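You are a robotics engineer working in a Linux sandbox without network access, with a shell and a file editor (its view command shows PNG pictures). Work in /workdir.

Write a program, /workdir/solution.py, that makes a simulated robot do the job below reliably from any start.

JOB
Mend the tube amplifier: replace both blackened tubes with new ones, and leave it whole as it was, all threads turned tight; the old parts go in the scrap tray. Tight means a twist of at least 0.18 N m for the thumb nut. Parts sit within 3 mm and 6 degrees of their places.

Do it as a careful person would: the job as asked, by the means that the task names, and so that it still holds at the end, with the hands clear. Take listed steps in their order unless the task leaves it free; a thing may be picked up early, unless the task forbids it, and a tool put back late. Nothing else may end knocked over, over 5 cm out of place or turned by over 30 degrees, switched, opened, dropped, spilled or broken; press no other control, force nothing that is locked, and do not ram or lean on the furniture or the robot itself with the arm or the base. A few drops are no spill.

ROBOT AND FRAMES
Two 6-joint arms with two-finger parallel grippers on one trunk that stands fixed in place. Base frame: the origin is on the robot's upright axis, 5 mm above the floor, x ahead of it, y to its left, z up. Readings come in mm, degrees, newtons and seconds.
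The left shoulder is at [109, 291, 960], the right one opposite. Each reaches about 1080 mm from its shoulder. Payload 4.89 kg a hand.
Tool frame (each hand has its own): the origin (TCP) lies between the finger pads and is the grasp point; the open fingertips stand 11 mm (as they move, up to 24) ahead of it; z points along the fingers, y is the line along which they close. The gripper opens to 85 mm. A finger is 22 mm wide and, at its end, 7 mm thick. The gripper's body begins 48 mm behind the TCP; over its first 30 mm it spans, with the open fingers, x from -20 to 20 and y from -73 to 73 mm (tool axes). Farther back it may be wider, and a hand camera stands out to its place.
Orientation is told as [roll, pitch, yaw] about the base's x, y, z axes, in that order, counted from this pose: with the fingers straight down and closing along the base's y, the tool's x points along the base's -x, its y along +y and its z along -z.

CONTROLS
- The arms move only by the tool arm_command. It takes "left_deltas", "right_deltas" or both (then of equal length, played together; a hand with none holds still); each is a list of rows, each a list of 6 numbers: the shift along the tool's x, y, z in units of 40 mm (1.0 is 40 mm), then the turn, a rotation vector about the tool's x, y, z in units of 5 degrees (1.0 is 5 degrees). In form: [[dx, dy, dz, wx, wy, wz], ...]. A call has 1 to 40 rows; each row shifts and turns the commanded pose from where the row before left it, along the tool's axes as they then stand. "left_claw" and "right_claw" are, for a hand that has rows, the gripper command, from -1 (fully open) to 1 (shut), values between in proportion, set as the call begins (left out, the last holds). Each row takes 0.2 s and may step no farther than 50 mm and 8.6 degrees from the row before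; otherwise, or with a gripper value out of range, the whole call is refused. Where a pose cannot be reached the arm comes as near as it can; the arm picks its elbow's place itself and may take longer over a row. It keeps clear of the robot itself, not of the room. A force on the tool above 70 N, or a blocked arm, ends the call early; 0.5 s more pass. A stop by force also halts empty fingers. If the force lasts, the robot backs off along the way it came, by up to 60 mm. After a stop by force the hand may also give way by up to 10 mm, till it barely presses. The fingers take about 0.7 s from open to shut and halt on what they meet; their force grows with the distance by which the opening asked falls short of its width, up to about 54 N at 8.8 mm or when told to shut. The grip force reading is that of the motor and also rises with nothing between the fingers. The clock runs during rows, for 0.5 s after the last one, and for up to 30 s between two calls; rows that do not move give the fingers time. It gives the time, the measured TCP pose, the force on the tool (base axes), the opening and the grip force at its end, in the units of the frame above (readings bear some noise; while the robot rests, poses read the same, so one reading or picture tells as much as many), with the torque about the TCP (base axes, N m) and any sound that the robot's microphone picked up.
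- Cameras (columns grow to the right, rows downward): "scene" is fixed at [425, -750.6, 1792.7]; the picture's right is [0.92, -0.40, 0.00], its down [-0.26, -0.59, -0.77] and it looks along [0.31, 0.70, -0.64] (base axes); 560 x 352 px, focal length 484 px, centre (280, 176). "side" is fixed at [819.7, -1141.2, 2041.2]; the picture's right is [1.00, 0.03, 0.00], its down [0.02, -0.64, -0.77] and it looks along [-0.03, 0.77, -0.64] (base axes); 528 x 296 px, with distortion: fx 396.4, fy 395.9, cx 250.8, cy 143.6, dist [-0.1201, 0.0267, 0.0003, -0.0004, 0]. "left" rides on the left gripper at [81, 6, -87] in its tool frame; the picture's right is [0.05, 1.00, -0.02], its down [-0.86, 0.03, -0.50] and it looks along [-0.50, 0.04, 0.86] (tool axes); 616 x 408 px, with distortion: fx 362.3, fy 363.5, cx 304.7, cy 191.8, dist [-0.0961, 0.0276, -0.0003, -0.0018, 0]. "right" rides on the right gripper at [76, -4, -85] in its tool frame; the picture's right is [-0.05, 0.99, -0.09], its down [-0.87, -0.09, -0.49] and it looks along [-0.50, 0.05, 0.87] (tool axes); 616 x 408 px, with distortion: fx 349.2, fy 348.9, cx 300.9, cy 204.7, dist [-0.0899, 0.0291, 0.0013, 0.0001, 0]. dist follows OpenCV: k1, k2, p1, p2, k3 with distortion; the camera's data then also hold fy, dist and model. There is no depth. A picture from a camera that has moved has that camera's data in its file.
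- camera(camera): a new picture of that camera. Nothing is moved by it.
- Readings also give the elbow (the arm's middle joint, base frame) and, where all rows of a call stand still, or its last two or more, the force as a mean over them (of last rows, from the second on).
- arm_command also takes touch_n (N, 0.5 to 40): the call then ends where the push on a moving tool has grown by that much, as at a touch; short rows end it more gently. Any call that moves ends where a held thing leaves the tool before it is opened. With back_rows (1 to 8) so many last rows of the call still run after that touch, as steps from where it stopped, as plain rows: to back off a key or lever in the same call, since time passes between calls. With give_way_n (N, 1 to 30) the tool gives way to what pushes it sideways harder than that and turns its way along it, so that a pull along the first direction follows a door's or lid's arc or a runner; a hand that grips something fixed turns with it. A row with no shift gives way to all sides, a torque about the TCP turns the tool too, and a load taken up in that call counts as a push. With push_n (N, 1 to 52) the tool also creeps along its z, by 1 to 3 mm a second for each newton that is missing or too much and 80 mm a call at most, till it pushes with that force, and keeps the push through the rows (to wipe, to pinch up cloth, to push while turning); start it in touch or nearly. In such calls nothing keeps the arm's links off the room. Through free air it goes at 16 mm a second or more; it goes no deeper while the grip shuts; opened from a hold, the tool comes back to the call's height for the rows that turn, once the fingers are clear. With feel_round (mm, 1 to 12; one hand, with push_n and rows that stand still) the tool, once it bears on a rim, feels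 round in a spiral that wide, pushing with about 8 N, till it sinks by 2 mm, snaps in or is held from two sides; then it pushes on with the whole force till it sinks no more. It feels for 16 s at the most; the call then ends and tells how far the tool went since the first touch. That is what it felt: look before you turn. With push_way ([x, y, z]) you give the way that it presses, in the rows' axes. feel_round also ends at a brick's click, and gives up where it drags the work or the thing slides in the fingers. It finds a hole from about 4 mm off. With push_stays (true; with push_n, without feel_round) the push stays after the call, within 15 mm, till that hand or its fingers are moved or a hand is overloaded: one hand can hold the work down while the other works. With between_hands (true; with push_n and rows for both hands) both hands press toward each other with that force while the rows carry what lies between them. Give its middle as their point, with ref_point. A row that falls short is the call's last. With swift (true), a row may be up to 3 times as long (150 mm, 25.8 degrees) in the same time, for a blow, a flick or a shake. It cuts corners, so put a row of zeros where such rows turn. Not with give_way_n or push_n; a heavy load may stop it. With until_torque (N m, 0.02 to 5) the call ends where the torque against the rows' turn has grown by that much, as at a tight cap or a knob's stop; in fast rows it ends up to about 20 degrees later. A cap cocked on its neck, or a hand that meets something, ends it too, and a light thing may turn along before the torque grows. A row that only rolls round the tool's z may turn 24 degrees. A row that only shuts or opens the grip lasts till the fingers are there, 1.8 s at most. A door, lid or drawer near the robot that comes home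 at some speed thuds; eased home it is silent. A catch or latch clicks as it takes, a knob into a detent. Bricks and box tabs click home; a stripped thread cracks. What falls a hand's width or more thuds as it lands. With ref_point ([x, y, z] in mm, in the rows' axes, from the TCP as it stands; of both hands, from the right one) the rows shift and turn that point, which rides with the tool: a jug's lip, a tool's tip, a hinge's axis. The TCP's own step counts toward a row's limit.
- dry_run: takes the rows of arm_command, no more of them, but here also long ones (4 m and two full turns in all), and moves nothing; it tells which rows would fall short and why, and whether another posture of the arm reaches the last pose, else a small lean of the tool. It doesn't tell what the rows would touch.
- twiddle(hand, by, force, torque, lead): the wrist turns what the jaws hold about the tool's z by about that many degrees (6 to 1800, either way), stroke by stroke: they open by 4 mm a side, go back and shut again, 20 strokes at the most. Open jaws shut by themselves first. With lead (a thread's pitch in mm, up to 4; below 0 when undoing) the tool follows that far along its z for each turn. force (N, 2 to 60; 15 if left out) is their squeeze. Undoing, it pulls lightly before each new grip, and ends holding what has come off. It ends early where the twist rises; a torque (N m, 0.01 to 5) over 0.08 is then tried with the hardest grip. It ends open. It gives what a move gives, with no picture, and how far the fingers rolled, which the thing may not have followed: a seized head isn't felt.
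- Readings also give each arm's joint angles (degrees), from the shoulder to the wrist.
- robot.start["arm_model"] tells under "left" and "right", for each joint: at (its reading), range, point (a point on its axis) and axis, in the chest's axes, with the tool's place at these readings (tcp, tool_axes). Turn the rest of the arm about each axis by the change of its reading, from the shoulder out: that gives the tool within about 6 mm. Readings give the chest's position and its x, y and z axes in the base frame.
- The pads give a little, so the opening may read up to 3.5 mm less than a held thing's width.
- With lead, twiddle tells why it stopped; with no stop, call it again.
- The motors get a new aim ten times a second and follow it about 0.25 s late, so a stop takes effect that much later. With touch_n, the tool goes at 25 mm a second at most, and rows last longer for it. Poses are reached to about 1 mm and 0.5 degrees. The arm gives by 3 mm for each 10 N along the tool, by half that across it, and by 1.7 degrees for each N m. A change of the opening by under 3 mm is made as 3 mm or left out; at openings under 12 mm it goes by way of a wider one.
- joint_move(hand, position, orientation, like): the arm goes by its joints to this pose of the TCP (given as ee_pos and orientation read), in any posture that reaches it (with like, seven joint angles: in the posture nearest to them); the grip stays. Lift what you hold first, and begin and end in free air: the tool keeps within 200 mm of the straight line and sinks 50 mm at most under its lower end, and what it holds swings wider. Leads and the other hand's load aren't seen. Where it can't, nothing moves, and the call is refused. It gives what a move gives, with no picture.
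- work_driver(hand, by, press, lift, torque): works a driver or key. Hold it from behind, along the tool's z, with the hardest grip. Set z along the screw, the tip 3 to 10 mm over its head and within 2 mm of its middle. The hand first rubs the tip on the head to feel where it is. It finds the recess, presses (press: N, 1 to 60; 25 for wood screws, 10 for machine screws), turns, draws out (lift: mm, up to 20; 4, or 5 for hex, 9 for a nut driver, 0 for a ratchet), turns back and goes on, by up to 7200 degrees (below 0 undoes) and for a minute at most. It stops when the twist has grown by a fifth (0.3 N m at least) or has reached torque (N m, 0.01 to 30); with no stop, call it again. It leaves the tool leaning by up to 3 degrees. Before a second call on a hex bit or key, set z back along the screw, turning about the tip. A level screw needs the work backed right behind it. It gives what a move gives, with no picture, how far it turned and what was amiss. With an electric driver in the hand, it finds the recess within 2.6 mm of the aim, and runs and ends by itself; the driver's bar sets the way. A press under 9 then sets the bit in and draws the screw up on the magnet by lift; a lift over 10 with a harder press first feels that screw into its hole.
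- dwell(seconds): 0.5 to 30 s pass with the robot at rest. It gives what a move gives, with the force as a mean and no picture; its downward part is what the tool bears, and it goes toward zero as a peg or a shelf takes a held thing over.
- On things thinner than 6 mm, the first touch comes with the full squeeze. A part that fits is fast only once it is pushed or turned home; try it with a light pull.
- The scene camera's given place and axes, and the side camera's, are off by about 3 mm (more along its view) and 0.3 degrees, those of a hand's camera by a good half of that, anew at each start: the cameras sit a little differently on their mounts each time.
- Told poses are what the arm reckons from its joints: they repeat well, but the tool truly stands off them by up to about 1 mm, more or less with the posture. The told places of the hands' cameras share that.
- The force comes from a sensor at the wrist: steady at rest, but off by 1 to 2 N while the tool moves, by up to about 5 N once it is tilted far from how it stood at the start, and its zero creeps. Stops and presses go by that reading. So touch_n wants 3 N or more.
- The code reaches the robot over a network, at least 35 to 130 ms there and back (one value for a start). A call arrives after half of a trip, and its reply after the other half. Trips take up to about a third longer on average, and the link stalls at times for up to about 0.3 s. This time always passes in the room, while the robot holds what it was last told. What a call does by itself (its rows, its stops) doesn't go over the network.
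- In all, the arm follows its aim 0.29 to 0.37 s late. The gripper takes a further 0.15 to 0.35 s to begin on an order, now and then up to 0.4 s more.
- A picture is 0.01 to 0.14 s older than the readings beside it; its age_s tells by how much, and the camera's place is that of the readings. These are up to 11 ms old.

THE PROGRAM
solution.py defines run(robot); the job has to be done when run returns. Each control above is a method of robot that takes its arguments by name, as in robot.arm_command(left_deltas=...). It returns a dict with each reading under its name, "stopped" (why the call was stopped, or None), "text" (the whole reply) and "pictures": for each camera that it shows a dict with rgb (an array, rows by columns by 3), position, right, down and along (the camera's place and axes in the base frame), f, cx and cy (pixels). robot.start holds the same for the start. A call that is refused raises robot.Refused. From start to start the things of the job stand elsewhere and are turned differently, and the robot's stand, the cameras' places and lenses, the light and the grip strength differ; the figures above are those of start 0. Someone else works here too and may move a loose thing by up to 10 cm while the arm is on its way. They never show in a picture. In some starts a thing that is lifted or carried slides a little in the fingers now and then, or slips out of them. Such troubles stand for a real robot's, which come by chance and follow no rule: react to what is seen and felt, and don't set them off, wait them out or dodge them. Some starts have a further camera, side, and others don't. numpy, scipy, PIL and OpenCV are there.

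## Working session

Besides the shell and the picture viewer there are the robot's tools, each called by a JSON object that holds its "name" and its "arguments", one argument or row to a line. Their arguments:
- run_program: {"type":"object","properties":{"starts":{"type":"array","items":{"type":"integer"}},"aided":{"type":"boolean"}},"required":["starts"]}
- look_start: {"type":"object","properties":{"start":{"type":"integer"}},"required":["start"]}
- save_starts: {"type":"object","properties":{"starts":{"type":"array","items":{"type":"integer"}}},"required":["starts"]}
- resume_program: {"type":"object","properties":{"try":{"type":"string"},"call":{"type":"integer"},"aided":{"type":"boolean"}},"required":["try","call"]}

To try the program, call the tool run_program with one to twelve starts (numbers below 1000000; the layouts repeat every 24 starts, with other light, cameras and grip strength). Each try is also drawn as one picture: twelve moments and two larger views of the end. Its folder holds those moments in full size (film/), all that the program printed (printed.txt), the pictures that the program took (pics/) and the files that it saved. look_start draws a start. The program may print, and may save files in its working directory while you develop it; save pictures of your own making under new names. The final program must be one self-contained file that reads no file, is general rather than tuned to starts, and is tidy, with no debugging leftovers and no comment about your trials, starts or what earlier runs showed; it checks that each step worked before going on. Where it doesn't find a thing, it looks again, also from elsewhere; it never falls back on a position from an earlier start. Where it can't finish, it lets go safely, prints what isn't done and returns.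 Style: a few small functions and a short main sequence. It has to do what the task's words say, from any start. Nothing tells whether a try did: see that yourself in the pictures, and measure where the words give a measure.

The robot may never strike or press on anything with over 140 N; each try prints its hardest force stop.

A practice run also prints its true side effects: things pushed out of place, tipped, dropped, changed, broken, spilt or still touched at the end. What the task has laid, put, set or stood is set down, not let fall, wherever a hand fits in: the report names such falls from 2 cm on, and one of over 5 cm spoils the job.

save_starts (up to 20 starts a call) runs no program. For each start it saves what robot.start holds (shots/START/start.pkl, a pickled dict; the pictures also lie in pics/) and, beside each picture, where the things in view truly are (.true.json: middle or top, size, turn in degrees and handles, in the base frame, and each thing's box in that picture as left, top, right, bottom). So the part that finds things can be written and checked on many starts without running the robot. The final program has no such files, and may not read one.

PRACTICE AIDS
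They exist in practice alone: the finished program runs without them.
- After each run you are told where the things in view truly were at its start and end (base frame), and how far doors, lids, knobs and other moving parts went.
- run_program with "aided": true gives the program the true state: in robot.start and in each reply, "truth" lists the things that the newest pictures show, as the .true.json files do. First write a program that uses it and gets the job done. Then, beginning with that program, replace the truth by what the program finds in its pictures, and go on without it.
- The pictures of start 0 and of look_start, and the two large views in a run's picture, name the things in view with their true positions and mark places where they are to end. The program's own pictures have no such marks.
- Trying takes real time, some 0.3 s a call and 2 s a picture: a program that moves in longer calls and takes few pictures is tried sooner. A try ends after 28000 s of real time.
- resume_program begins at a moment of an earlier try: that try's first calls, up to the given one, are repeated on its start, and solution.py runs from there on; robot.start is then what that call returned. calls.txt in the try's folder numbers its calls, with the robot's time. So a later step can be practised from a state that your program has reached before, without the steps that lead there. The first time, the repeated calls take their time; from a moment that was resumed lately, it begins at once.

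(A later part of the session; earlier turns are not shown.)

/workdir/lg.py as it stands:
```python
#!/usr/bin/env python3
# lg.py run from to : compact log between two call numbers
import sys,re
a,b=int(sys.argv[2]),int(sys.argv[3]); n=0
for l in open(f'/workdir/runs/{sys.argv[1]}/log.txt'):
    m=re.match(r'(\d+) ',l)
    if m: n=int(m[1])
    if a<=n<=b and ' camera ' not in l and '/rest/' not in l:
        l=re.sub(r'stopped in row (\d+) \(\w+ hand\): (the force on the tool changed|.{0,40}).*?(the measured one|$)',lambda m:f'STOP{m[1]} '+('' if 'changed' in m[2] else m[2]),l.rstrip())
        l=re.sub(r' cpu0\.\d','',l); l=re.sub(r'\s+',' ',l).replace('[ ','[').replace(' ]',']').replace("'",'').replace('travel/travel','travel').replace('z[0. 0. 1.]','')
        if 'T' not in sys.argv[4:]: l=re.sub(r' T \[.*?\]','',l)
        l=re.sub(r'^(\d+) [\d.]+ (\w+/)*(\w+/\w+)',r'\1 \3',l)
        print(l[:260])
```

```bash
cd /workdir && grep -n "====" runs/020_start13/log.txt | tail -4; ./lg.py 020_start13 325 445 T
```

```text
391:==== STEP 8 mount retainer bar call 290 t 653.4
426:==== STEP 9 mount cage call 315 t 700.3
457:==== STEP 10 mount thumb nut call 336 t 745.3
1063:==== STEP 11 mount thumb nut call 836 t 2152.9
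325 grip/call l 1 W45.1 -> [192.1 1049.8 833.7] [0.1 -0.3 44.7] F [0.1 -1. 0.] T [0.2, -0.07, -0.01] w 52.0 g 77.6
326 move/call l 5 -> [191.9 1049.7 873.2] [0.1 -0.2 44.6] F [-0.2 -0.3 -2.7] T [0.03, -0.01, -0.01] w 52.0 g 77.1
 take part in tool [0.1 -0.2 0.6] y-89.6 z[-0. -0. -1.]
327 travel/call l 18 -> [508.5 736.8 1020.6] [-0.1 -0.3 134.5] F [0.3 -1.1 -2.2] T [0.16, 0.06, 0.01] w 52.0 g 76.8
 check_hold True 0.88 part in tool [0.2 0. 0.2] y-89.8 z[-0.01 -0. -1.]
329 move/call l 2 -> [508.5 736.9 1020.7] [-0.1 -0.3 134.5] F [0.5 -1.1 -2.3] T [0.15, 0.08, 0.01] w 52.0 g 77.0
330 lower/call l 27 {touch_n: 4} -> [507.8 736.5 908.3] [-0.1 -0.3 134.] F [-0.2 -1.4 -2.6] T [0.19, 0.01, 0.0] w 52.0 g 77.5
331 move/call l 2 -> [508. 736.7 907.8] [-0.1 -0.3 134.5] F [-0.1 -1.6 -2.2] T [0.22, 0.0, -0.01] w 52.0 g 77.4
332 lower/call l 11 {touch_n: 4} -> [508.4 738.1 890.5] [0. -0.3 134.] F [-0.3 -0.2 -2.] T [0.03, -0.04, 0.0] w 52.0 g 77.6 STOP10 
333 grip/call l 1 W59.1 -> [508.4 738.1 890.6] [-0.1 -0.3 134.] F [-0.5 -0.3 0.] T [0.03, -0.07, 0.0] w 59.2 g 0.0
334 move/call l 4 -> [508.1 737.7 930.4] [-0.1 -0.3 134.] F [0.2 -0.4 -1.3] T [0.05, 0.05, -0.02] w 59.2 g 0.0
335 move/call l 3 -> [508.1 737.5 965.8] [-0.1 -0.3 134.] F [0.3 -0.4 -1.] T [0.06, 0.05, -0.01] w 59.2 g 0.1
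 refit cage 0.71 [509.3 737.3 890.8] y43.7 
==== STEP 10 mount thumb nut call 336 t 745.3
337 travel/call l 20 W85.0 -> [490.3 744.8 980.3] [-0.2 -0.1 -11.] F [0.4 -1. -0.4] T [0.14, 0.06, 0.0] w 85.2 g 0.0
339 travel/call l 15 W85.0 -> [503.4 732.5 980.2] [0. -0.1 99.2] F [0. -0.8 -0.7] T [0.1, 0.02, -0.01] w 85.2 g 0.0
 refit chassis 0.81 [508. 736.5 790.2] y44.1 
 refit chassis 0.86 [508.8 737.4 790.] y44.1 
 measure_chassis [508.1 736.7 790.1] y44.1  cpu1.9
 plan thumb nut -5.9 left slant 0 take [0. -0.2 4.] put [0. 0. 0.8] at [548.2 695.2 902.5] y134.1 
341 travel/call l 10 W36.1 -> [335.8 923.1 843.8] [-0.2 0.4 78.9] F [-0.2 -0.3 -0.1] T [0.04, -0.01, 0.0] w 36.4 g 0.0
 refit thumb nut 0.52 [337.1 924.7 743.5] y-41.1 z[0. -0. -1.]
 refit thumb nut 0.98 [336.7 923.4 755.5] y138.9 z[-0. 0. 1.]
 plan thumb nut -5.9 left slant 0 take [0. -0.2 4.1] put [0. 0. 0.8] at [548.2 695.2 902.5] y134.1 
343 travel/call l 3 W36.1 -> [337. 923.5 804.1] [-0.2 -0.1 78.9] F [-0.5 -0.4 -0.8] T [0.05, -0.05, 0.01] w 36.4 g 0.1
344 lower/call l 20 {touch_n: 4} -> [336.2 923.7 764.] [-0.1 -0.1 78.9] F [-0.2 -0.9 0.4] T [0.11, 0.01, 0.0] w 36.4 g 0.7 STOP16 
345 move/call l 2 -> [336. 923.6 765.9] [-0.2 -0.1 78.9] F [0.1 -1. -0.5] T [0.14, 0.02, 0.0] w 36.4 g 0.2
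346 move/call l 2 -> [337.3 923.4 767.1] [-0.2 -0.1 78.9] F [-0.4 -0.7 0.1] T [0.1, -0.05, -0.02] w 36.4 g 0.2
347 move/call l 2 -> [337.2 922.7 766.2] [-0.2 -0.1 78.9] F [-0.1 -0.5 0.1] T [0.07, 0.01, -0.01] w 36.4 g 0.1
348 grip/call l 1 W17.1 -> [337.3 922.7 766.2] [-0.2 -0.1 78.9] F [-0.3 -0.2 0.1] T [0.01, -0.03, 0.0] w 23.6 g 60.0
349 move/call l 5 -> [336.5 923.1 806.5] [-0.2 0.3 78.9] F [0.1 -0.6 -1.1] T [0.09, 0.04, -0.01] w 23.6 g 60.1
 take part in tool [-0.5 0.8 13.] y90.0 z[-0. 0. -1.]
350 travel/call l 15 -> [546.9 693.1 945.8] [0.1 -0.5 44.] F [-0.2 -0.2 -0.7] T [0.04, -0.02, -0.01] w 23.6 g 59.7
 check_hold True 0.93 part in tool [-0.4 0. 11.3] y90.0 z[0.01 0. -1.]
352 move/call l 2 -> [548.1 694.5 944.] [-0.1 0.6 44.] F [-0.2 -1.5 -0.4] T [0.2, -0.02, 0.01] w 23.6 g 59.6
353 spin/call l 7 -> [548.3 694.8 943.6] [0.2 -0.5 -156.9] F [0.3 -0.6 -1.1] T [0.08, 0.06, 0.0] w 23.6 g 59.9
354 move/call l 2 -> [548.3 695.4 928.7] [0. 0.2 -156.3] F [0. -0.8 -0.2] T [0.1, 0.01, 0.0] w 23.6 g 59.5
355 lower/call l 11 {touch_n: 4} -> [548.4 695.6 925.1] [0.3 0.6 -156.8] F [-0.7 -0.9 0.8] T [0.11, -0.09, -0.01] w 23.6 g 60.1 STOP7 
356 spin/call l 40 {push_n: 6} -> [548.3 696.7 919.4] [0.4 0.5 -116.9] F [1.2 1.3 4.] T [0.19, 0.23, 0.02] w 23.1 g 46.8
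357 move/call l 2 -> [548.3 696.6 919.4] [0.4 0.6 -117.] F [0.6 2.2 2.2] T [0.16, -0.01, 0.01] w 23.1 g 46.9
358 move/call l 9 {touch_n: 5} -> [548.3 696.6 919.4] [0.5 0.6 -117.] F [0.6 2.2 -0.2] T [0.21, -0.1, -0.01] w 23.1 g 46.5 STOP6 
359 grip/call l 1 W33.1 -> [548.2 695.6 919.4] [0.5 0.6 -117.] F [0.2 -0.6 -0.2] T [0.08, 0.05, 0.01] w 33.2 g 0.1
360 spin/call l 14 -> [548.3 695.8 919.4] [0.2 0.8 -156.1] F [-0.1 -0.9 0.6] T [0.14, -0.01, 0.0] w 33.2 g 0.2
361 grip/call l 1 W21.1 -> [548.4 695.7 919.6] [0.2 0.8 -156.1] F [0.3 -0.8 0.3] T [0.14, 0.01, 0.0] w 23.6 g 14.2
362 spin/call l 14 {until_torque: 0.1} -> [548. 696. 918.6] [0.4 0.3 -116.4] F [-2.5 -1.1 0.5] T [0.12, 0.14, 0.02] w 23.1 g 11.8
363 grip/call l 1 W33.1 -> [548.9 695.8 918.7] [0.4 0.3 -116.5] F [0. -1.4 0.6] T [0.19, 0.01, -0.01] w 33.7 g 0.1
364 spin/call l 14 -> [548.8 695.8 918.8] [0. 0.7 -156.3] F [-0.1 -0.8 -0.6] T [0.1, -0.01, 0.01] w 33.7 g 0.1
365 grip/call l 1 W21.1 -> [548.8 695.9 918.8] [0. 0.7 -156.3] F [-0.3 -0.8 -0.7] T [0.1, -0.04, 0.0] w 24.0 g 20.3
366 spin/call l 14 {until_torque: 0.1} -> [548.3 696.2 917.5] [0.4 0.5 -116.7] F [0.6 2.6 -0.1] T [0.14, 0.16, 0.01] w 23.6 g 17.4
367 grip/call l 1 W33.1 -> [547.7 695.3 917.3] [0.5 0.6 -116.3] F [-0.3 -0.8 0.4] T [0.13, -0.04, 0.0] w 33.7 g 0.1
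368 spin/call l 14 -> [548.7 695.2 916.7] [0. 0.6 -156.9] F [-0.6 -0.1 -0.6] T [0.02, -0.07, 0.0] w 33.7 g 0.1
369 grip/call l 1 W21.1 -> [548.5 695.6 916.8] [-0.1 0.6 -156.9] F [-0.4 -0.1 -0.5] T [0.02, -0.02, 0.0] w 24.0 g 26.0
370 spin/call l 14 {until_torque: 0.1} -> [548. 695.9 916.2] [0.3 0.3 -117.1] F [-3.5 -1.4 2.1] T [0.15, 0.21, 0.03] w 24.0 g 24.3
371 grip/call l 1 W33.1 -> [548. 695.9 916.2] [0.3 0.3 -117.4] F [0. -1.3 -0.5] T [0.18, 0.02, 0.01] w 32.8 g 0.0
372 spin/call l 14 -> [548.3 695.5 915.6] [0.2 0.5 -156.1] F [0. -1.2 -0.8] T [0.16, 0.01, 0.0] w 32.8 g 0.1
373 grip/call l 1 W21.1 -> [548.4 695.5 915.7] [0.2 0.5 -156.] F [-0.2 -1.5 -0.7] T [0.18, -0.02, -0.01] w 24.5 g 23.4
374 spin/call l 14 {until_torque: 0.1} -> [548.1 695.8 914.5] [0.4 0.3 -116.3] F [-4.5 -1.9 2.] T [0.2, -0.05, 0.02] w 24.5 g 22.7
375 grip/call l 1 W33.1 -> [548. 695.8 914.5] [0.4 0.3 -116.7] F [-0.6 -1.3 -0.3] T [0.18, -0.07, 0.01] w 33.2 g 0.1
376 spin/call l 14 -> [548.9 695.7 914.] [0.1 0.8 -155.9] F [-0.1 -0.8 -0.5] T [0.13, 0.0, -0.01] w 33.2 g 0.1
377 grip/call l 1 W21.1 -> [548.9 695.7 914.1] [0.1 0.8 -155.9] F [0. -0.3 -0.6] T [0.07, 0.0, 0.0] w 24.8 g 29.6
378 spin/call l 14 {until_torque: 0.1} -> [547.8 694.3 913.7] [-0.3 0. 83.7] F [-1. -1.4 0.1] T [0.16, -0.07, 0.0] w 24.8 g 29.9 STOP8 the torque grew by the amount asked; the
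379 grip/call l 1 W33.1 -> [547.8 694.3 913.7] [-0.3 0. 84.4] F [-0.1 -0.6 0.1] T [0.08, 0.01, 0.0] w 33.7 g 0.1
380 fasten/call l 1 {by: 720, force: 30, torque: 0.26, lead: 1.0} -> [548.2 695.3 913.9] [-0.5 0. -92.3] F [0. -1.1 0.4] T [0.14, 0.01, -0.01] w 36.0 g 0.1
 TEXT fingers rolled: 325.0 | strokes: 9
## Trying anew, as the thumb nut does not come tight on the cage
381 grip/call l 1 W31.1 -> [548.2 695.3 913.8] [-0.5 0. -92.3] F [0.3 -1.1 0.2] T [0.15, 0.05, -0.02] w 31.3 g 0.0
382 move/call l 4 -> [548. 695.2 953.7] [-0.5 0. -92.3] F [0.4 -1.2 -0.2] T [0.18, 0.07, -0.01] w 31.3 g 0.1
383 move/call l 3 -> [547.8 695.4 988.4] [-0.3 0.1 -92.3] F [0.7 -1.2 -0.2] T [0.18, 0.11, 0.0] w 31.3 g 0.2
384 travel/call l 19 W85.0 -> [519. 664.9 1094.8] [0.1 -0.1 44.1] F [0. -1. -0.4] T [0.13, 0.01, -0.01] w 85.2 g 0.1
 spot thumb nut 0.95 [546.2 692.6 909.8] y27.7 z[0.01 0.01 1.] cpu2.2
386 travel/call l 8 W85.0 -> [489.1 744.5 980.5] [-0.3 0.1 -10.6] F [0. -1. 0.] T [0.13, 0.0, 0.01] w 85.2 g 0.0
388 travel/call l 15 W85.0 -> [503.9 732.8 980.5] [0. 0.1 99.] F [0. -0.8 0.2] T [0.11, 0.01, -0.01] w 85.2 g 0.0
 refit chassis 0.86 [507.7 736.1 790.2] y43.9 
 refit chassis 0.90 [508.6 737.2 790.] y43.9 
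 measure_chassis [507.9 736.4 790.] y44.0  cpu2.0
 plan thumb nut -6.6 left slant 0 take [-1.1 -0.1 14.4] put [0. 0. 0.7] at [547.9 694.9 902.4] y134.0 
390 travel/call l 7 W36.1 -> [546. 692.1 998.] [0.4 0.9 57.5] F [0.1 -0.4 -0.2] T [0.04, 0.02, -0.01] w 36.4 g 0.1
 refit thumb nut 0.56 [547.6 693.6 897.7] y-152.4 z[-0.01 -0.01 -1.]
 refit thumb nut 0.85 [547. 692.5 909.3] y27.6 z[0.01 0.01 1.]
 plan thumb nut -6.6 left slant 0 take [-1.1 -0.1 14.4] put [0. 0. 0.7] at [547.9 694.9 902.4] y134.0 
392 travel/call l 3 W36.1 -> [546.4 692. 957.9] [0.4 0.9 57.6] F [0.8 -0.4 -0.2] T [0.06, 0.13, 0.0] w 36.4 g 0.1
393 lower/call l 20 {touch_n: 4} -> [547.8 692.7 912.5] [0.2 1.3 57.5] F [0.3 -1.1 1.2] T [0.13, 0.07, 0.01] w 36.4 g 0.2 STOP20 
394 move/call l 2 -> [546.8 692.9 914.7] [0.2 1.3 57.6] F [0.8 -0.6 -0.1] T [0.09, 0.12, 0.0] w 36.4 g 0.1
395 move/call l 2 -> [547.7 692.6 915.7] [0.4 0.9 57.5] F [0.3 -1. 0.2] T [0.13, 0.06, -0.01] w 36.4 g 0.2
396 move/call l 2 -> [546.8 692.8 914.8] [0.4 0.9 57.6] F [0.4 -1.1 0.3] T [0.15, 0.07, 0.0] w 36.4 g 0.1
397 grip/call l 1 W17.1 -> [546.5 693. 914.9] [-0.1 0.8 57.6] F [0.2 -1.3 -0.2] T [0.42, 0.06, 0.01] w 24.5 g 76.6
398 grip/call l 1 W33.1 -> [546.5 693. 915.] [-0.1 0.8 57.6] F [0. -0.9 -0.1] T [0.12, 0.02, -0.01] w 32.8 g 0.0
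399 spin/call l 8 -> [546.7 693. 915.1] [-0.1 -0.9 -116.6] F [0.3 -0.8 -0.3] T [0.11, 0.05, -0.01] w 32.8 g 0.0
400 grip/call l 1 W19.1 -> [546.8 693. 915.1] [0. -0.9 -116.7] F [0.5 -1. -0.4] T [0.11, 0.06, -0.02] w 24.0 g 37.7
401 spin/call l 14 -> [543.7 692.1 915.6] [0.2 -1.4 -156.4] F [-10. -2.7 0.1] T [0.23, 0.27, 0.01] w 23.6 g 35.6
402 move/call l 9 {touch_n: 5} -> [543.7 692.1 915.6] [0.3 -1.2 -156.1] F [-6.4 -0.8 1.] T [0.18, 0.09, -0.01] w 23.6 g 34.6 STOP6 
403 grip/call l 1 W33.1 -> [543.7 692.2 915.7] [0.3 -1.2 -155.7] F [0.2 -1.2 0.] T [0.16, 0.04, 0.01] w 33.2 g 0.0
404 spin/call l 14 -> [547.1 692.8 915.7] [-0.1 -0.8 -117.7] F [-0.2 -0.5 -0.5] T [0.05, -0.02, 0.0] w 33.2 g 0.0
405 grip/call l 1 W19.1 -> [546.1 693.3 915.9] [-0.2 -0.7 -117.7] F [-3. 2.7 0.1] T [0.04, -0.02, -0.02] w 24.5 g 46.1
406 spin/call l 14 -> [546.2 693.2 916.3] [0.5 -0.7 -157.7] F [-3. -1.3 0.3] T [0.2, 0.08, -0.01] w 24.0 g 44.1
407 move/call l 9 {touch_n: 5} -> [546.2 693.1 916.3] [0.5 -0.7 -157.5] F [-0.1 -1.8 -0.5] T [0.21, 0.13, 0.02] w 24.0 g 43.6 STOP5 
408 grip/call l 1 W33.1 -> [547.2 692.1 916.6] [0.5 -0.7 -157.5] F [0.5 -1. -0.4] T [0.15, 0.09, -0.01] w 32.8 g 0.0
409 spin/call l 14 -> [547.4 692.4 916.8] [0. -0.8 -117.1] F [0.4 -1. -0.2] T [0.14, 0.09, -0.01] w 32.8 g 0.0
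410 grip/call l 1 W19.1 -> [546.2 693.2 916.9] [-0.3 -0.8 -117.1] F [-2.6 -0.5 -0.3] T [0.13, 0.09, -0.02] w 24.5 g 45.6
411 spin/call l 14 -> [546.2 693.2 917.4] [0.5 -0.8 -156.9] F [-2.8 -0.6 -1.7] T [0.18, -0.02, -0.01] w 24.5 g 44.6
412 move/call l 9 {touch_n: 5} -> [546.2 693.2 917.4] [0.5 -0.8 -156.8] F [-0.5 -0.7 -0.5] T [0.06, 0.02, 0.01] w 24.5 g 44.8 STOP6 
413 grip/call l 1 W33.1 -> [547.2 692.9 917.3] [0.5 -0.8 -156.8] F [0.2 -1.1 -0.3] T [0.16, 0.05, 0.01] w 33.2 g 0.0
414 spin/call l 14 -> [547.3 693. 917.3] [0.1 -0.7 -117.] F [0.5 -0.9 0.3] T [0.13, 0.08, -0.01] w 33.2 g 0.0
415 grip/call l 1 W19.1 -> [545.9 692.8 917.8] [-0.5 -0.9 -117.] F [-2.7 -0.1 0.9] T [0.12, 0.23, 0.0] w 24.8 g 46.0
416 spin/call l 14 -> [545.7 692.9 918.5] [0.5 -0.8 -156.9] F [-2.7 0. -1.8] T [0.14, -0.04, -0.01] w 24.8 g 45.0
417 move/call l 9 {touch_n: 5} -> [545.7 692.9 918.5] [0.5 -0.8 -156.7] F [-0.9 -0.6 -0.4] T [0.12, -0.06, 0.03] w 24.8 g 45.3 STOP5 
418 grip/call l 1 W33.1 -> [547. 692.8 918.5] [0.5 -0.8 -156.7] F [0.4 -0.9 -0.2] T [0.12, 0.06, 0.0] w 33.2 g 0.0
419 spin/call l 14 -> [547.1 692.8 918.8] [-0.1 -0.8 -116.8] F [0.5 -1. 0.1] T [0.14, 0.08, 0.01] w 33.2 g 0.0
420 grip/call l 1 W19.1 -> [546.2 693.1 918.9] [-0.3 -1. -116.9] F [-2.6 -0.7 0.] T [0.26, 0.21, 0.01] w 24.8 g 45.8
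421 spin/call l 14 -> [546. 693.2 919.5] [0.4 -0.7 -157.1] F [-4.2 -0.7 0.5] T [0.15, 0.03, -0.01] w 24.8 g 45.6
422 move/call l 9 {touch_n: 5} -> [546. 693.2 919.5] [0.4 -0.7 -156.9] F [-0.8 -0.7 -0.2] T [0.12, 0.03, 0.0] w 24.8 g 45.1 STOP5 
423 grip/call l 1 W33.1 -> [547.2 692.8 919.6] [0.5 -0.7 -156.9] F [-0.2 -0.9 0.6] T [0.13, -0.02, 0.0] w 33.7 g 0.1
424 spin/call l 14 -> [547.2 692.7 919.7] [-0.2 -0.8 -116.8] F [0.1 -1.3 0.] T [0.18, 0.03, -0.01] w 33.7 g 0.1
425 grip/call l 1 W19.1 -> [546.4 693.3 920.] [-0.4 -0.8 -116.8] F [-2.4 2.3 -0.2] T [0.12, 0.08, -0.01] w 25.2 g 46.1
426 spin/call l 14 -> [546.4 693.3 920.8] [0.4 -0.7 -157.] F [-4.2 -0.8 0.6] T [0.19, -0.17, -0.02] w 25.2 g 46.3
427 move/call l 9 {touch_n: 5} -> [546.4 693.3 920.8] [0.5 -0.8 -156.9] F [-0.9 -0.9 0.3] T [0.07, -0.12, -0.02] w 25.2 g 46.4 STOP5 
428 grip/call l 1 W33.1 -> [546.4 693.3 920.9] [0.5 -0.8 -156.9] F [-0.7 -1.6 0.4] T [0.23, -0.08, -0.01] w 33.7 g 0.1
429 spin/call l 14 -> [546.9 693.1 920.7] [0. -1.2 -116.4] F [-0.3 -0.8 0.] T [0.11, -0.02, 0.0] w 33.7 g 0.1
430 grip/call l 1 W19.1 -> [546.5 693.4 920.9] [-0.2 -1.1 -116.3] F [-3.5 2.4 0.2] T [0.16, -0.02, -0.02] w 24.8 g 46.4
431 spin/call l 14 -> [546.8 693. 922.2] [0.7 -0.9 -156.2] F [0.3 -0.5 0.] T [0.11, 0.08, -0.01] w 24.8 g 46.4
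432 move/call l 9 {touch_n: 5} -> [546.6 693. 927.3] [0.7 -1. -156.3] F [0. -1.6 -0.4] T [0.24, 0.03, 0.0] w 24.8 g 45.6
433 move/call l 7 {touch_n: 9} -> [546.6 692.9 957.6] [0.7 -1. -156.3] F [0.2 -0.8 0.1] T [0.11, 0.03, 0.01] w 24.8 g 46.5
 take part in tool [-0.1 -0.6 13.2] y90.0 z[-0. -0.01 -1.]
434 travel/call l 21 -> [547.5 694.3 946.1] [-0.1 -0.6 43.9] F [0. -1.3 0.] T [0.19, 0.02, 0.0] w 24.8 g 46.1
 check_hold True 0.97 part in tool [1. -0.1 12.2] y90.0 z[0.01 -0.01 -1.]
436 move/call l 2 -> [548.6 695.7 944.3] [-0.5 0.8 43.9] F [0.2 -0.8 0.] T [0.13, 0.04, 0.0] w 24.8 g 46.6
437 spin/call l 7 -> [548.7 695.7 944.2] [0.7 -0.6 -156.4] F [0.5 -1.1 0.2] T [0.16, 0.08, 0.01] w 24.8 g 46.1
438 move/call l 2 -> [547.3 694.1 929.8] [-0.3 0.6 -156.4] F [-0.3 -1.3 -0.2] T [0.17, -0.01, 0.02] w 24.8 g 45.9
439 lower/call l 11 {touch_n: 4} -> [546.2 694.5 925.6] [-0.3 0.6 -156.4] F [0.5 -1.6 0.7] T [0.23, 0.08, 0.02] w 24.8 g 46.7 STOP7 
440 spin/call l 40 {push_n: 6} -> [546.5 694.3 925.6] [0.1 0.9 -116.3] F [0.9 -0.7 4.7] T [0.05, 0.12, 0.02] w 24.8 g 46.3
441 move/call l 2 -> [546.6 694.3 925.6] [0. 0.9 -116.3] F [0.7 -0.6 3.] T [0.1, 0.13, 0.02] w 24.8 g 46.1
442 move/call l 2 -> [546.5 694.3 925.6] [0. 0.8 -116.3] F [0.5 -0.6 0.8] T [0.07, 0.1, 0.02] w 24.8 g 46.1
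443 move/call l 9 {touch_n: 5} -> [547.1 694.6 931.5] [0. 0.8 -116.3] F [0.1 -1.3 0.] T [0.18, 0.03, 0.01] w 24.8 g 46.4
## Trying anew, as the thumb nut does not take the thread
444 move/call l 9 {touch_n: 5} -> [546.6 694.3 937.1] [0. 0.8 -116.3] F [0.6 -1.3 -0.7] T [0.18, 0.12, -0.01] w 24.8 g 46.4
445 move/call l 7 {touch_n: 9} -> [546.9 694.5 967.4] [0. 0.8 -116.3] F [-0.2 -0.9 -0.1] T [0.12, -0.02, 0.0] w 24.8 g 46.7
```

```bash
cd /workdir && for r in 019_start0 019_start5 020_start2 020_start14 020_start4 020_start13; do echo == $r; grep -B2 -A1 "'by': 720" runs/$r/log.txt | sed -E 's/ +/ /g' | cut -c1-420; done; ls runs/020_start13; grep -n "twiddle" runs/020_start13/calls.txt | head
```

```text
== 019_start0
360 749.7 put/fasten/spin/call l 14 {'until_torque': 0.1} -> [860. 199.7 922.3] [ 0. 0.1 -126.1] F [1.2 0.1 1. ] T [-0.02, 0.1, 0.02] w 24.1 g 15.8 stopped in row 14 (left hand): the torque grew by the amount asked; the commanded pose is now the measured one 
361 751.0 put/fasten/grip/call l 1 W34.3 -> [860. 199.7 922.3] [ 0. 0.1 -126.2] F [ 0.5 -0.1 0.4] T [0.02, 0.08, 0.01] w 34.6 g 0.1 
362 807.9 mount/put/fasten/call l 1 {'by': 720, 'force': 30, 'torque': 0.26, 'lead': 1.0} -> [859.8 199.9 922.4] [ 0.1 -0.2 144.9] F [ 0. -0.4 0.6] T [0.07, 0.0, 0.02] w 36.0 g 0.0 the twist at the wrist rose to the torque asked for 
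 TEXT fingers rolled: 270.0 | strokes: 7 | stopped: the twist at the wrist rose to the torque asked for
--
414 920.8 put/fasten/spin/call l 14 {'until_torque': 0.1} -> [826.5 315.2 922.5] [ 0.2 0.1 147.3] F [ 1.3 -0.9 -0.1] T [0.07, 0.14, 0.01] w 24.5 g 16.2 stopped in row 3 (left hand): the torque grew by the amount asked; the commanded pose is now the measured one 
415 922.0 put/fasten/grip/call l 1 W34.3 -> [826.5 315.2 922.5] [ 0.1 0.1 147.2] F [ 1.6 -0.3 -0.3] T [0.04, 0.24, 0.01] w 34.6 g 0.0 
416 975.9 mount/put/fasten/call l 1 {'by': 720, 'force': 30, 'torque': 0.26, 'lead': 1.0} -> [826.1 315.4 922.3] [ 0. 0. 14.7] F [ 0.7 -0.8 0.1] T [0.12, 0.11, 0.02] w 36.4 g 0.1 the twist at the wrist rose to the torque asked for 
 TEXT fingers rolled: 496.0 | strokes: 8 | stopped: the twist at the wrist rose to the torque asked for
== 019_start5
366 768.1 put/fasten/spin/call l 14 {'until_torque': 0.1} -> [759.8 184.5 931.4] [ 0. 0.1 -60.9] F [-0.4 -0.3 0.3] T [0.07, 0.03, 0.0] w 26.5 g 20.8 stopped in row 10 (left hand): the torque grew by the amount asked; the commanded pose is now the measured one 
367 770.1 put/fasten/grip/call l 1 W34.5 -> [759.8 184.5 931.4] [ 0. 0.1 -60.5] F [-0.2 -1.3 -0.4] T [0.21, -0.02, 0.01] w 34.3 g 0.0 
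368 820.2 mount/put/fasten/call l 1 {'by': 720, 'force': 30, 'torque': 0.26, 'lead': 1.0} -> [759.8 184.1 931.5] [ 0.3 0. -3.8] F [-0.7 -0.4 0. ] T [0.06, -0.09, -0.01] w 38.6 g 0.1 the twist at the wrist rose to the torque asked for 
 TEXT fingers rolled: 266.0 | strokes: 6 | stopped: the twist at the wrist rose to the torque asked for
--
420 929.8 put/fasten/spin/call l 14 {'until_torque': 0.1} -> [757.5 305.1 931.4] [ 0. 0. 83.8] F [-0.9 -0.8 -0.3] T [0.12, -0.06, -0.01] w 25.4 g 17.7 stopped in row 4 (left hand): the torque grew by the amount asked; the commanded pose is now the measured one 
421 931.1 put/fasten/grip/call l 1 W34.5 -> [757.5 305.1 931.4] [ 0. 0. 84.] F [-0.4 -0.8 -0.1] T [0.11, -0.05, 0.0] w 34.3 g 0.1 
422 958.4 mount/put/fasten/call l 1 {'by': 720, 'force': 30, 'torque': 0.26, 'lead': 1.0} -> [757.6 306.2 931.5] [ 0. 0. 81.3] F [-0.9 -0.6 -0.1] T [0.09, -0.13, 0.01] w 37.1 g 0.0 the twist at the wrist rose to the torque asked for 
 TEXT fingers rolled: 104.0 | strokes: 4 | stopped: the twist at the wrist rose to the torque asked for
== 020_start2
389 842.0 put/fasten/spin/call l 14 {'until_torque': 0.1} -> [831.4 31.9 919.7] [-1.5 1.3 95.3] F [ 1.7 -0.6 -0.5] T [0.07, 0.06, 0.03] w 24.4 g 17.5 stopped in row 4 (left hand): the torque grew by the amount asked; the commanded pose is now the measured one 
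390 843.3 put/fasten/grip/call l 1 W33.2 -> [831.5 32. 919.8] [-1.1 1.5 96.9] F [ 0.7 0.3 -0.9] T [-0.01, 0.14, -0.02] w 33.1 g 0.1 
391 889.9 mount/put/fasten/call l 1 {'by': 720, 'force': 30, 'torque': 0.26, 'lead': 1.0} -> [831.6 32.5 919.7] [ -1. -2.3 -49.9] F [ 0.8 0.1 -1. ] T [-0.01, 0.14, -0.01] w 36.8 g 0.0 the twist at the wrist rose to the torque asked for 
 TEXT fingers rolled: 552.0 | strokes: 5 | stopped: the twist at the wrist rose to the torque asked for
--
456 1020.9 put/fasten/spin/call l 14 {'until_torque': 0.1} -> [876.5 137.9 918.9] [ 0. -0.4 -105.3] F [ 1.2 -2. -0.5] T [0.07, 0.06, 0.04] w 24.9 g 18.2 stopped in row 13 (left hand): the torque grew by the amount asked; the commanded pose is now the measured one 
457 1022.2 put/fasten/grip/call l 1 W33.2 -> [876.5 137.9 919. ] [ 0. -0.4 -103.6] F [ 0.9 0.7 -0.8] T [-0.09, 0.2, 0.01] w 33.9 g 0.1 
458 1035.4 mount/put/fasten/call l 1 {'by': 720, 'force': 30, 'torque': 0.26, 'lead': 1.0} -> [876.3 138. 919.2] [ 0. -0.3 -129.9] F [ 0.6 0.1 -0.8] T [0.01, 0.14, 0.02] w 37.7 g 0.0 the twist at the wrist rose to the torque asked for 
 TEXT fingers rolled: 19.0 | strokes: 2 | stopped: the twist at the wrist rose to the torque asked for
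== 020_start14
381 835.9 put/fasten/spin/call l 14 {'until_torque': 0.1} -> [812. 276.5 936.8] [-0.5 -0.1 98.8] F [0.5 0.3 0.7] T [-0.06, 0.0, -0.02] w 24.8 g 20.5 stopped in row 4 (left hand): the torque grew by the amount asked; the commanded pose is now the measured one 
382 837.2 put/fasten/grip/call l 1 W34.6 -> [812. 276.5 936.9] [-0.5 -0.1 99.1] F [-0.1 0.1 0.1] T [-0.04, 0.0, -0.02] w 34.8 g 0.1 
383 880.0 mount/put/fasten/call l 1 {'by': 720, 'force': 30, 'torque': 0.26, 'lead': 1.0} -> [812.1 277.3 936.6] [ -0.2 0.2 136.9] F [-0.1 0.6 0.3] T [-0.11, -0.03, 0.0] w 37.4 g 0.1 the twist at the wrist rose to the torque asked for 
 TEXT fingers rolled: 311.0 | strokes: 6 | stopped: the twist at the wrist rose to the torque asked for
--
429 986.9 put/fasten/spin/call l 14 {'until_torque': 0.1} -> [844.9 394.9 936.9] [ -0.5 0. 115.9] F [-0.2 1.3 1.2] T [-0.2, -0.03, 0.04] w 24.8 g 20.3 stopped in row 4 (left hand): the torque grew by the amount asked; the commanded pose is now the measured one 
430 988.3 put/fasten/grip/call l 1 W34.6 -> [844.9 394.9 936.9] [ -0.5 0. 123.4] F [0. 0.5 0.7] T [-0.11, 0.0, -0.03] w 34.8 g 0.0 
431 1018.2 mount/put/fasten/call l 1 {'by': 720, 'force': 30, 'torque': 0.26, 'lead': 1.0} -> [845.1 394.9 936.7] [ 0. -0.6 24.9] F [-0.3 0.6 0.3] T [-0.13, -0.03, 0.0] w 37.7 g 0.1 the twist at the wrist rose to the torque asked for 
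 TEXT fingers rolled: 271.0 | strokes: 4 | stopped: the twist at the wrist rose to the torque asked for
== 020_start4
383 859.6 put/fasten/spin/call l 14 {'until_torque': 0.1} -> [885.4 109.3 929.6] [ 0.4 -1. 129.2] F [0.4 0. 1.4] T [-0.1, 0.05, 0.08] w 24.8 g 15.8 stopped in row 3 (left hand): the torque grew by the amount asked; the commanded pose is now the measured one 
384 861.0 put/fasten/grip/call l 1 W35.1 -> [885.4 109.3 929.6] [ 0.3 -1. 133. ] F [-0.2 0.7 -0.2] T [-0.09, -0.04, 0.01] w 35.3 g 0.1 
385 890.5 mount/put/fasten/call l 1 {'by': 720, 'force': 30, 'torque': 0.26, 'lead': 1.0} -> [885.9 108.6 929.3] [ 0. 0.8 -54.4] F [-0.1 0.7 -0.3] T [-0.09, -0.03, 0.02] w 37.4 g 0.1 the twist at the wrist rose to the torque asked for 
 TEXT fingers rolled: 247.0 | strokes: 4 | stopped: the twist at the wrist rose to the torque asked for
--
438 1006.4 put/fasten/spin/call l 14 {'until_torque': 0.1} -> [853. 229.8 929.1] [ 0.2 -0.2 152. ] F [-0.1 0.1 1.7] T [-0.07, -0.08, 0.01] w 24.8 g 16.0 stopped in row 2 (left hand): the torque grew by the amount asked; the commanded pose is now the measured one 
439 1007.7 put/fasten/grip/call l 1 W35.1 -> [853. 229.8 929.1] [ 0.2 -0.2 152.7] F [ 0.1 0.4 -0.2] T [-0.05, -0.01, 0.01] w 35.3 g 0.1 
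440 1035.9 mount/put/fasten/call l 1 {'by': 720, 'force': 30, 'torque': 0.26, 'lead': 1.0} -> [854. 229.2 929.2] [ 0. 0.5 20.1] F [0. 0.6 0.3] T [-0.06, -0.02, 0.01] w 37.4 g 0.0 the twist at the wrist rose to the torque asked for 
 TEXT fingers rolled: 311.0 | strokes: 4 | stopped: the twist at the wrist rose to the torque asked for
== 020_start13
378 844.5 put/fasten/spin/call l 14 {'until_torque': 0.1} -> [547.8 694.3 913.7] [-0.3 0. 83.7] F [-1. -1.4 0.1] T [0.16, -0.07, 0.0] w 24.8 g 29.9 stopped in row 8 (left hand): the torque grew by the amount asked; the commanded pose is now the measured one 
379 845.9 put/fasten/grip/call l 1 W33.1 -> [547.8 694.3 913.7] [-0.3 0. 84.4] F [-0.1 -0.6 0.1] T [0.08, 0.01, 0.0] w 33.7 g 0.1 
380 906.5 mount/put/fasten/call l 1 {'by': 720, 'force': 30, 'torque': 0.26, 'lead': 1.0} -> [548.2 695.3 913.9] [ -0.5 0. -92.3] F [ 0. -1.1 0.4] T [0.14, 0.01, -0.01] w 36.0 g 0.1 
 TEXT fingers rolled: 325.0 | strokes: 9
--
497 1177.3 put/fasten/spin/call l 14 {'until_torque': 0.1} -> [545.5 692.4 913.8] [-0.1 -0.1 46.5] F [ 0.4 -0.3 0.8] T [0.06, 0.09, 0.01] w 23.6 g 20.0 stopped in row 9 (left hand): the torque grew by the amount asked; the commanded pose is now the measured one 
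498 1178.7 put/fasten/grip/call l 1 W33.1 -> [545.5 692.4 913.8] [-0.1 -0.1 47.4] F [ 0.1 -0.6 0.9] T [0.09, 0.02, 0.01] w 33.7 g 0.1 
499 1248.5 mount/put/fasten/call l 1 {'by': 720, 'force': 30, 'torque': 0.26, 'lead': 1.0} -> [545.5 692.4 913.8] [ 0. -0.1 3. ] F [ 0.5 -0.9 -0.2] T [0.12, 0.08, 0.0] w 35.2 g 0.0 
 TEXT fingers rolled: 411.0 | strokes: 9
--
617 1513.3 put/fasten/spin/call l 14 {'until_torque': 0.1} -> [545.3 690.9 913.8] [-0.1 0.1 65.7] F [ 0.3 -1.5 0.3] T [0.16, -0.03, -0.01] w 24.0 g 20.4 stopped in row 7 (left hand): the torque grew by the amount asked; the commanded pose is now the measured one 
618 1514.7 put/fasten/grip/call l 1 W33.1 -> [545.3 690.8 913.8] [-0.2 0.2 66.6] F [ 0. -1.2 0.2] T [0.17, 0.03, 0.0] w 32.8 g 0.1 
619 1582.7 mount/put/fasten/call l 1 {'by': 720, 'force': 30, 'torque': 0.26, 'lead': 1.0} -> [545.7 691.7 913.5] [ 0.1 0.2 26.8] F [ 0.8 0. -0.1] T [0.0, 0.13, -0.01] w 35.2 g 0.1 
 TEXT fingers rolled: 374.0 | strokes: 9
--
736 1841.2 put/fasten/spin/call l 14 {'until_torque': 0.1} -> [545.2 691.2 914.1] [ -0.1 0.4 164.6] F [ 1.5 -0.5 1. ] T [0.04, 0.19, 0.05] w 24.5 g 26.6 stopped in row 4 (left hand): the torque grew by the amount asked; the commanded pose is now the measured one 
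737 1842.6 put/fasten/grip/call l 1 W33.1 -> [545.2 691.2 914.1] [ -0.1 0.4 168.2] F [ 0.8 -0.1 1.2] T [0.0, 0.14, -0.01] w 33.2 g 0.1 
738 1905.4 mount/put/fasten/call l 1 {'by': 720, 'force': 30, 'torque': 0.26, 'lead': 1.0} -> [544.9 691.1 914.1] [ 0.3 0.4 43.7] F [ 0.3 -0.3 0.4] T [0.04, 0.05, 0.0] w 36.0 g 0.1 
 TEXT fingers rolled: 457.0 | strokes: 9
--
830 2130.1 put/fasten/spin/call l 40 {'until_torque': 0.1} -> [545.5 690.5 913.7] [-0.3 -0.5 33.1] F [ 0.4 -0.8 0.4] T [0.12, 0.05, -0.05] w 23.1 g 17.0 stopped in row 23 (left hand): the torque grew by the amount asked; the commanded pose is now the measured one 
831 2131.7 put/fasten/grip/call l 1 W33.1 -> [545.5 690.5 913.7] [-0.3 -0.5 33.2] F [ 0. -0.9 0.6] T [0.12, 0.02, -0.02] w 33.7 g 0.0 
832 2148.3 mount/put/fasten/call l 1 {'by': 720, 'force': 30, 'torque': 0.26, 'lead': 1.0} -> [544.7 690.3 913.8] [-0.2 -0.3 11.4] F [ 0.7 -0.5 0.8] T [0.07, 0.13, -0.03] w 34.0 g 0.0 the twist at the wrist rose to the torque asked for 
 TEXT fingers rolled: 57.0 | strokes: 2 | stopped: the twist at the wrist rose to the torque asked for
--
878 2250.9 put/fasten/spin/call l 14 {'until_torque': 0.1} -> [467.2 775.4 913.9] [ -0.3 0.2 130. ] F [0. 0.1 1.5] T [0.12, 0.07, 0.06] w 24.8 g 23.6 stopped in row 6 (left hand): the torque grew by the amount asked; the commanded pose is now the measured one 
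879 2252.3 put/fasten/grip/call l 1 W33.1 -> [467.2 775.4 913.9] [ -0.4 0.2 135.1] F [ 0.4 -0.4 1.2] T [0.05, 0.09, -0.02] w 33.7 g 0.1 
880 2316.9 mount/put/fasten/call l 1 {'by': 720, 'force': 30, 'torque': 0.26, 'lead': 1.0} -> [467.2 775.3 913.8] [-1. -0.5 91.5] F [ 0.7 -0.7 0.7] T [0.1, 0.13, -0.04] w 36.0 g 0.0 
 TEXT fingers rolled: 366.0 | strokes: 10
calls.txt
film
film.png
log.txt
look_003.pkl
look_005.pkl
look_007.pkl
look_009.pkl
look_011.pkl
look_013.pkl
look_015.pkl
look_017.pkl
look_061.pkl
look_067.pkl
look_069.pkl
look_1001.pkl
look_1003.pkl
look_117.pkl
look_123.pkl
look_125.pkl
look_132.pkl
look_138.pkl
look_140.pkl
look_149.pkl
look_155.pkl
look_157.pkl
look_159.pkl
look_161.pkl
look_171.pkl
look_177.pkl
look_179.pkl
look_181.pkl
look_183.pkl
look_185.pkl
look_193.pkl
look_199.pkl
look_201.pkl
look_203.pkl
look_205.pkl
look_207.pkl
look_216.pkl
look_222.pkl
look_224.pkl
look_226.pkl
look_228.pkl
look_237.pkl
look_251.pkl
look_253.pkl
look_255.pkl
look_257.pkl
look_265.pkl
look_290.pkl
look_292.pkl
look_294.pkl
look_296.pkl
look_305.pkl
look_315.pkl
look_317.pkl
look_319.pkl
look_321.pkl
look_328.pkl
look_336.pkl
look_338.pkl
look_340.pkl
look_342.pkl
look_351.pkl
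look_385.pkl
look_387.pkl
look_389.pkl
look_391.pkl
look_435.pkl
look_447.pkl
look_453.pkl
look_455.pkl
look_457.pkl
look_459.pkl
look_468.pkl
look_504.pkl
look_506.pkl
look_508.pkl
look_510.pkl
look_554.pkl
look_567.pkl
look_573.pkl
look_575.pkl
look_577.pkl
look_579.pkl
look_588.pkl
look_624.pkl
look_626.pkl
look_628.pkl
look_630.pkl
look_640.pkl
look_642.pkl
look_644.pkl
look_657.pkl
look_662.pkl
look_664.pkl
look_666.pkl
look_668.pkl
look_707.pkl
look_743.pkl
look_745.pkl
look_747.pkl
look_749.pkl
look_793.pkl
look_836.pkl
look_838.pkl
look_840.pkl
look_842.pkl
look_851.pkl
look_885.pkl
look_887.pkl
look_889.pkl
look_891.pkl
look_920.pkl
look_922.pkl
look_924.pkl
look_926.pkl
look_951.pkl
look_953.pkl
look_955.pkl
look_959.pkl
look_961.pkl
look_965.pkl
look_967.pkl
look_971.pkl
look_973.pkl
look_977.pkl
look_979.pkl
look_983.pkl
look_985.pkl
look_989.pkl
look_991.pkl
look_995.pkl
look_997.pkl
pics
printed.txt
solution.py
state_0.pkl
state_1.pkl
state_10.pkl
state_11.pkl
state_2.pkl
state_3.pkl
state_4.pkl
state_5.pkl
state_6.pkl
state_7.pkl
state_8.pkl
state_9.pkl
truth.pkl
380:380 906.5 s twiddle
499:499 1248.5 s twiddle
619:619 1582.7 s twiddle
738:738 1905.4 s twiddle
832:832 2148.3 s twiddle
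880:880 2316.9 s twiddle
```

```bash
cd /workdir && ./lg.py 020_start13 15 32 T; cat x1.py | head -40
```

```text
==== STEP 0 park thumb nut call 15 t 46.2
 plan thumb nut -3.9 left slant 0 take [0. -0. -10.9] put [0. -0. -37.4] at [263.7 905.9 753.3] y134.6 
16 travel/call l 12 W36.1 -> [468.4 778.6 990.3] [-0.2 0.3 44.7] F [-0.1 0. -0.3] T [0.0, 0.0, 0.0] w 36.4 g 0.1
 refit thumb nut 0.45 [470. 779.5 890.] y-135.4 z[0. 0. -1.]
 refit thumb nut 0.87 [469.1 778.7 902.2] y36.6 
 plan thumb nut -3.4 left slant 0 take [0. 0. 11.1] put [0. -0. -37.4] at [263.7 905.9 753.3] y134.6 
18 travel/call l 4 W36.1 -> [468.8 778.6 950.8] [0.1 0.1 66.4] F [-0.3 -0.1 -0.4] T [0.01, -0.03, 0.0] w 36.4 g 0.0
19 lower/call l 20 {touch_n: 4} -> [468.7 779.2 912.7] [0.2 -0.3 66.9] F [-0.4 -0.7 1.1] T [0.08, -0.02, -0.01] w 36.4 g 0.0 STOP15 
20 move/call l 2 -> [469.2 778. 915.2] [0.1 0.2 66.4] F [0.1 -0.3 -0.5] T [0.04, 0.02, -0.01] w 36.4 g 0.0
21 move/call l 2 -> [469.2 779.3 915.4] [-0.4 0.1 66.4] F [0.3 -0.4 -0.3] T [0.07, 0.04, -0.01] w 36.4 g 0.0
22 move/call l 2 -> [469.6 778.3 915.6] [0. -0.2 66.8] F [-0.2 0. 0.] T [0.0, -0.02, -0.01] w 36.4 g 0.1
23 grip/call l 1 W17.1 -> [468.9 778.4 915.5] [0.2 -0.2 66.8] F [-0.5 -0.1 2.9] T [0.03, 0.0, 0.0] w 24.8 g 77.0
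24 grip/call l 1 W33.1 -> [468.7 778.5 914.9] [0.2 -0.2 66.8] F [-0.3 -0.2 -0.2] T [0.02, -0.03, 0.0] w 33.2 g 0.1
25 spin/call l 8 -> [468.8 778.5 915.] [0. 0. -104.8] F [0.4 0.3 0.4] T [-0.03, 0.08, -0.01] w 33.2 g 0.0
26 grip/call l 1 W19.1 -> [468.7 778.6 915.] [0. 0.1 -104.8] F [0.4 0.3 0.2] T [-0.01, 0.09, 0.01] w 24.8 g 45.9
27 spin/call l 14 -> [468.7 778.9 915.9] [0. 0. -144.5] F [0.5 0. -0.3] T [0.01, 0.1, -0.03] w 24.8 g 46.3
28 move/call l 9 {touch_n: 5} -> [468.7 778.9 915.9] [0. 0. -144.4] F [0.2 -0.3 -1.4] T [-0.01, 0.11, 0.01] w 24.8 g 46.3 STOP4 
29 grip/call l 1 W33.1 -> [468.7 778.9 915.9] [0. 0. -144.4] F [0.3 -0.6 -0.7] T [0.1, 0.06, -0.02] w 33.7 g 0.1
30 spin/call l 14 -> [468.9 778.7 915.9] [-0.1 0.1 -104.8] F [0.5 -0.3 -0.6] T [0.04, 0.09, -0.01] w 33.7 g 0.1
31 grip/call l 1 W19.1 -> [468.7 778.7 916.1] [-0.1 0.1 -104.8] F [0.2 -0.4 -0.7] T [0.07, 0.08, 0.01] w 24.8 g 45.1
32 spin/call l 14 -> [468.7 778.6 916.8] [-0.1 -0.1 -144.5] F [0.7 0.3 -2.4] T [0.01, 0.08, -0.02] w 24.8 g 45.3
def run(robot):
    robot = Proxy(robot)
    bench = _ST['bench'] = Bench(robot)
    bench.find_amplifier([Picture(shot) for shot in bench.robot.start["pictures"].values()])
    cage = bench.fitted(Cage, 0, CAGE_TOP); h = bench.hands[0]
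    table = bench.point(0, 0, MAT)[2] - 9
    nut = bench.point(0, STUD_Y, CAGE_TOP + 12.6); nut2 = bench.point(0, -STUD_Y, CAGE_TOP + 12.6)
    def posture(target, local, pitch, over):
        f = lambda v: at(level(*ARM_BASE, v[0]) @ shift(v[1], -WRIST_ASIDE, v[2]), local) - target - over * Z
        return np.r_[least_squares(f, [0, 700, 0]).x, pitch, 0, 0]
    for name, target, local in (('wrist2', nut, (0, 0, 0)), ('wrist2 back', nut, (-45, 0, 0)), ('wrist1', nut2, (0, 127, 0)), ('wrist1 left', nut2, (0, 175, 0)), ('beyond', nut2, (60, 127, 0)), ('forearm', nut2, (-110, 127, 0))):
        q = posture(target, local, 40, 125)
        if np.hypot(q[1], q[2]) > 815: print(name, 'far', q); continue
        bench.travel(h, pose_of('left', q), 36)
        for i in range(40):
            st = step_between(h.pose, shift(z=-4) @ h.pose)
            r = robot.arm_command(left_deltas=[(st / [40, 40, 40, 5, 5, 5]).tolist()]); h.read(r)
            t = [l for l in r['text'].split('\n') if 'leant' in l]
            if t or h.stopped: break
        q = posture_of('left', h.pose)
        print(name, 'nut in wrist', at(inv(level(*ARM_BASE, q[0]) @ shift(q[1], -WRIST_ASIDE, q[2])), target), q[:3], at(h.pose)[2] - table, t, h.stopped[:90])
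        h.rise(50)
```

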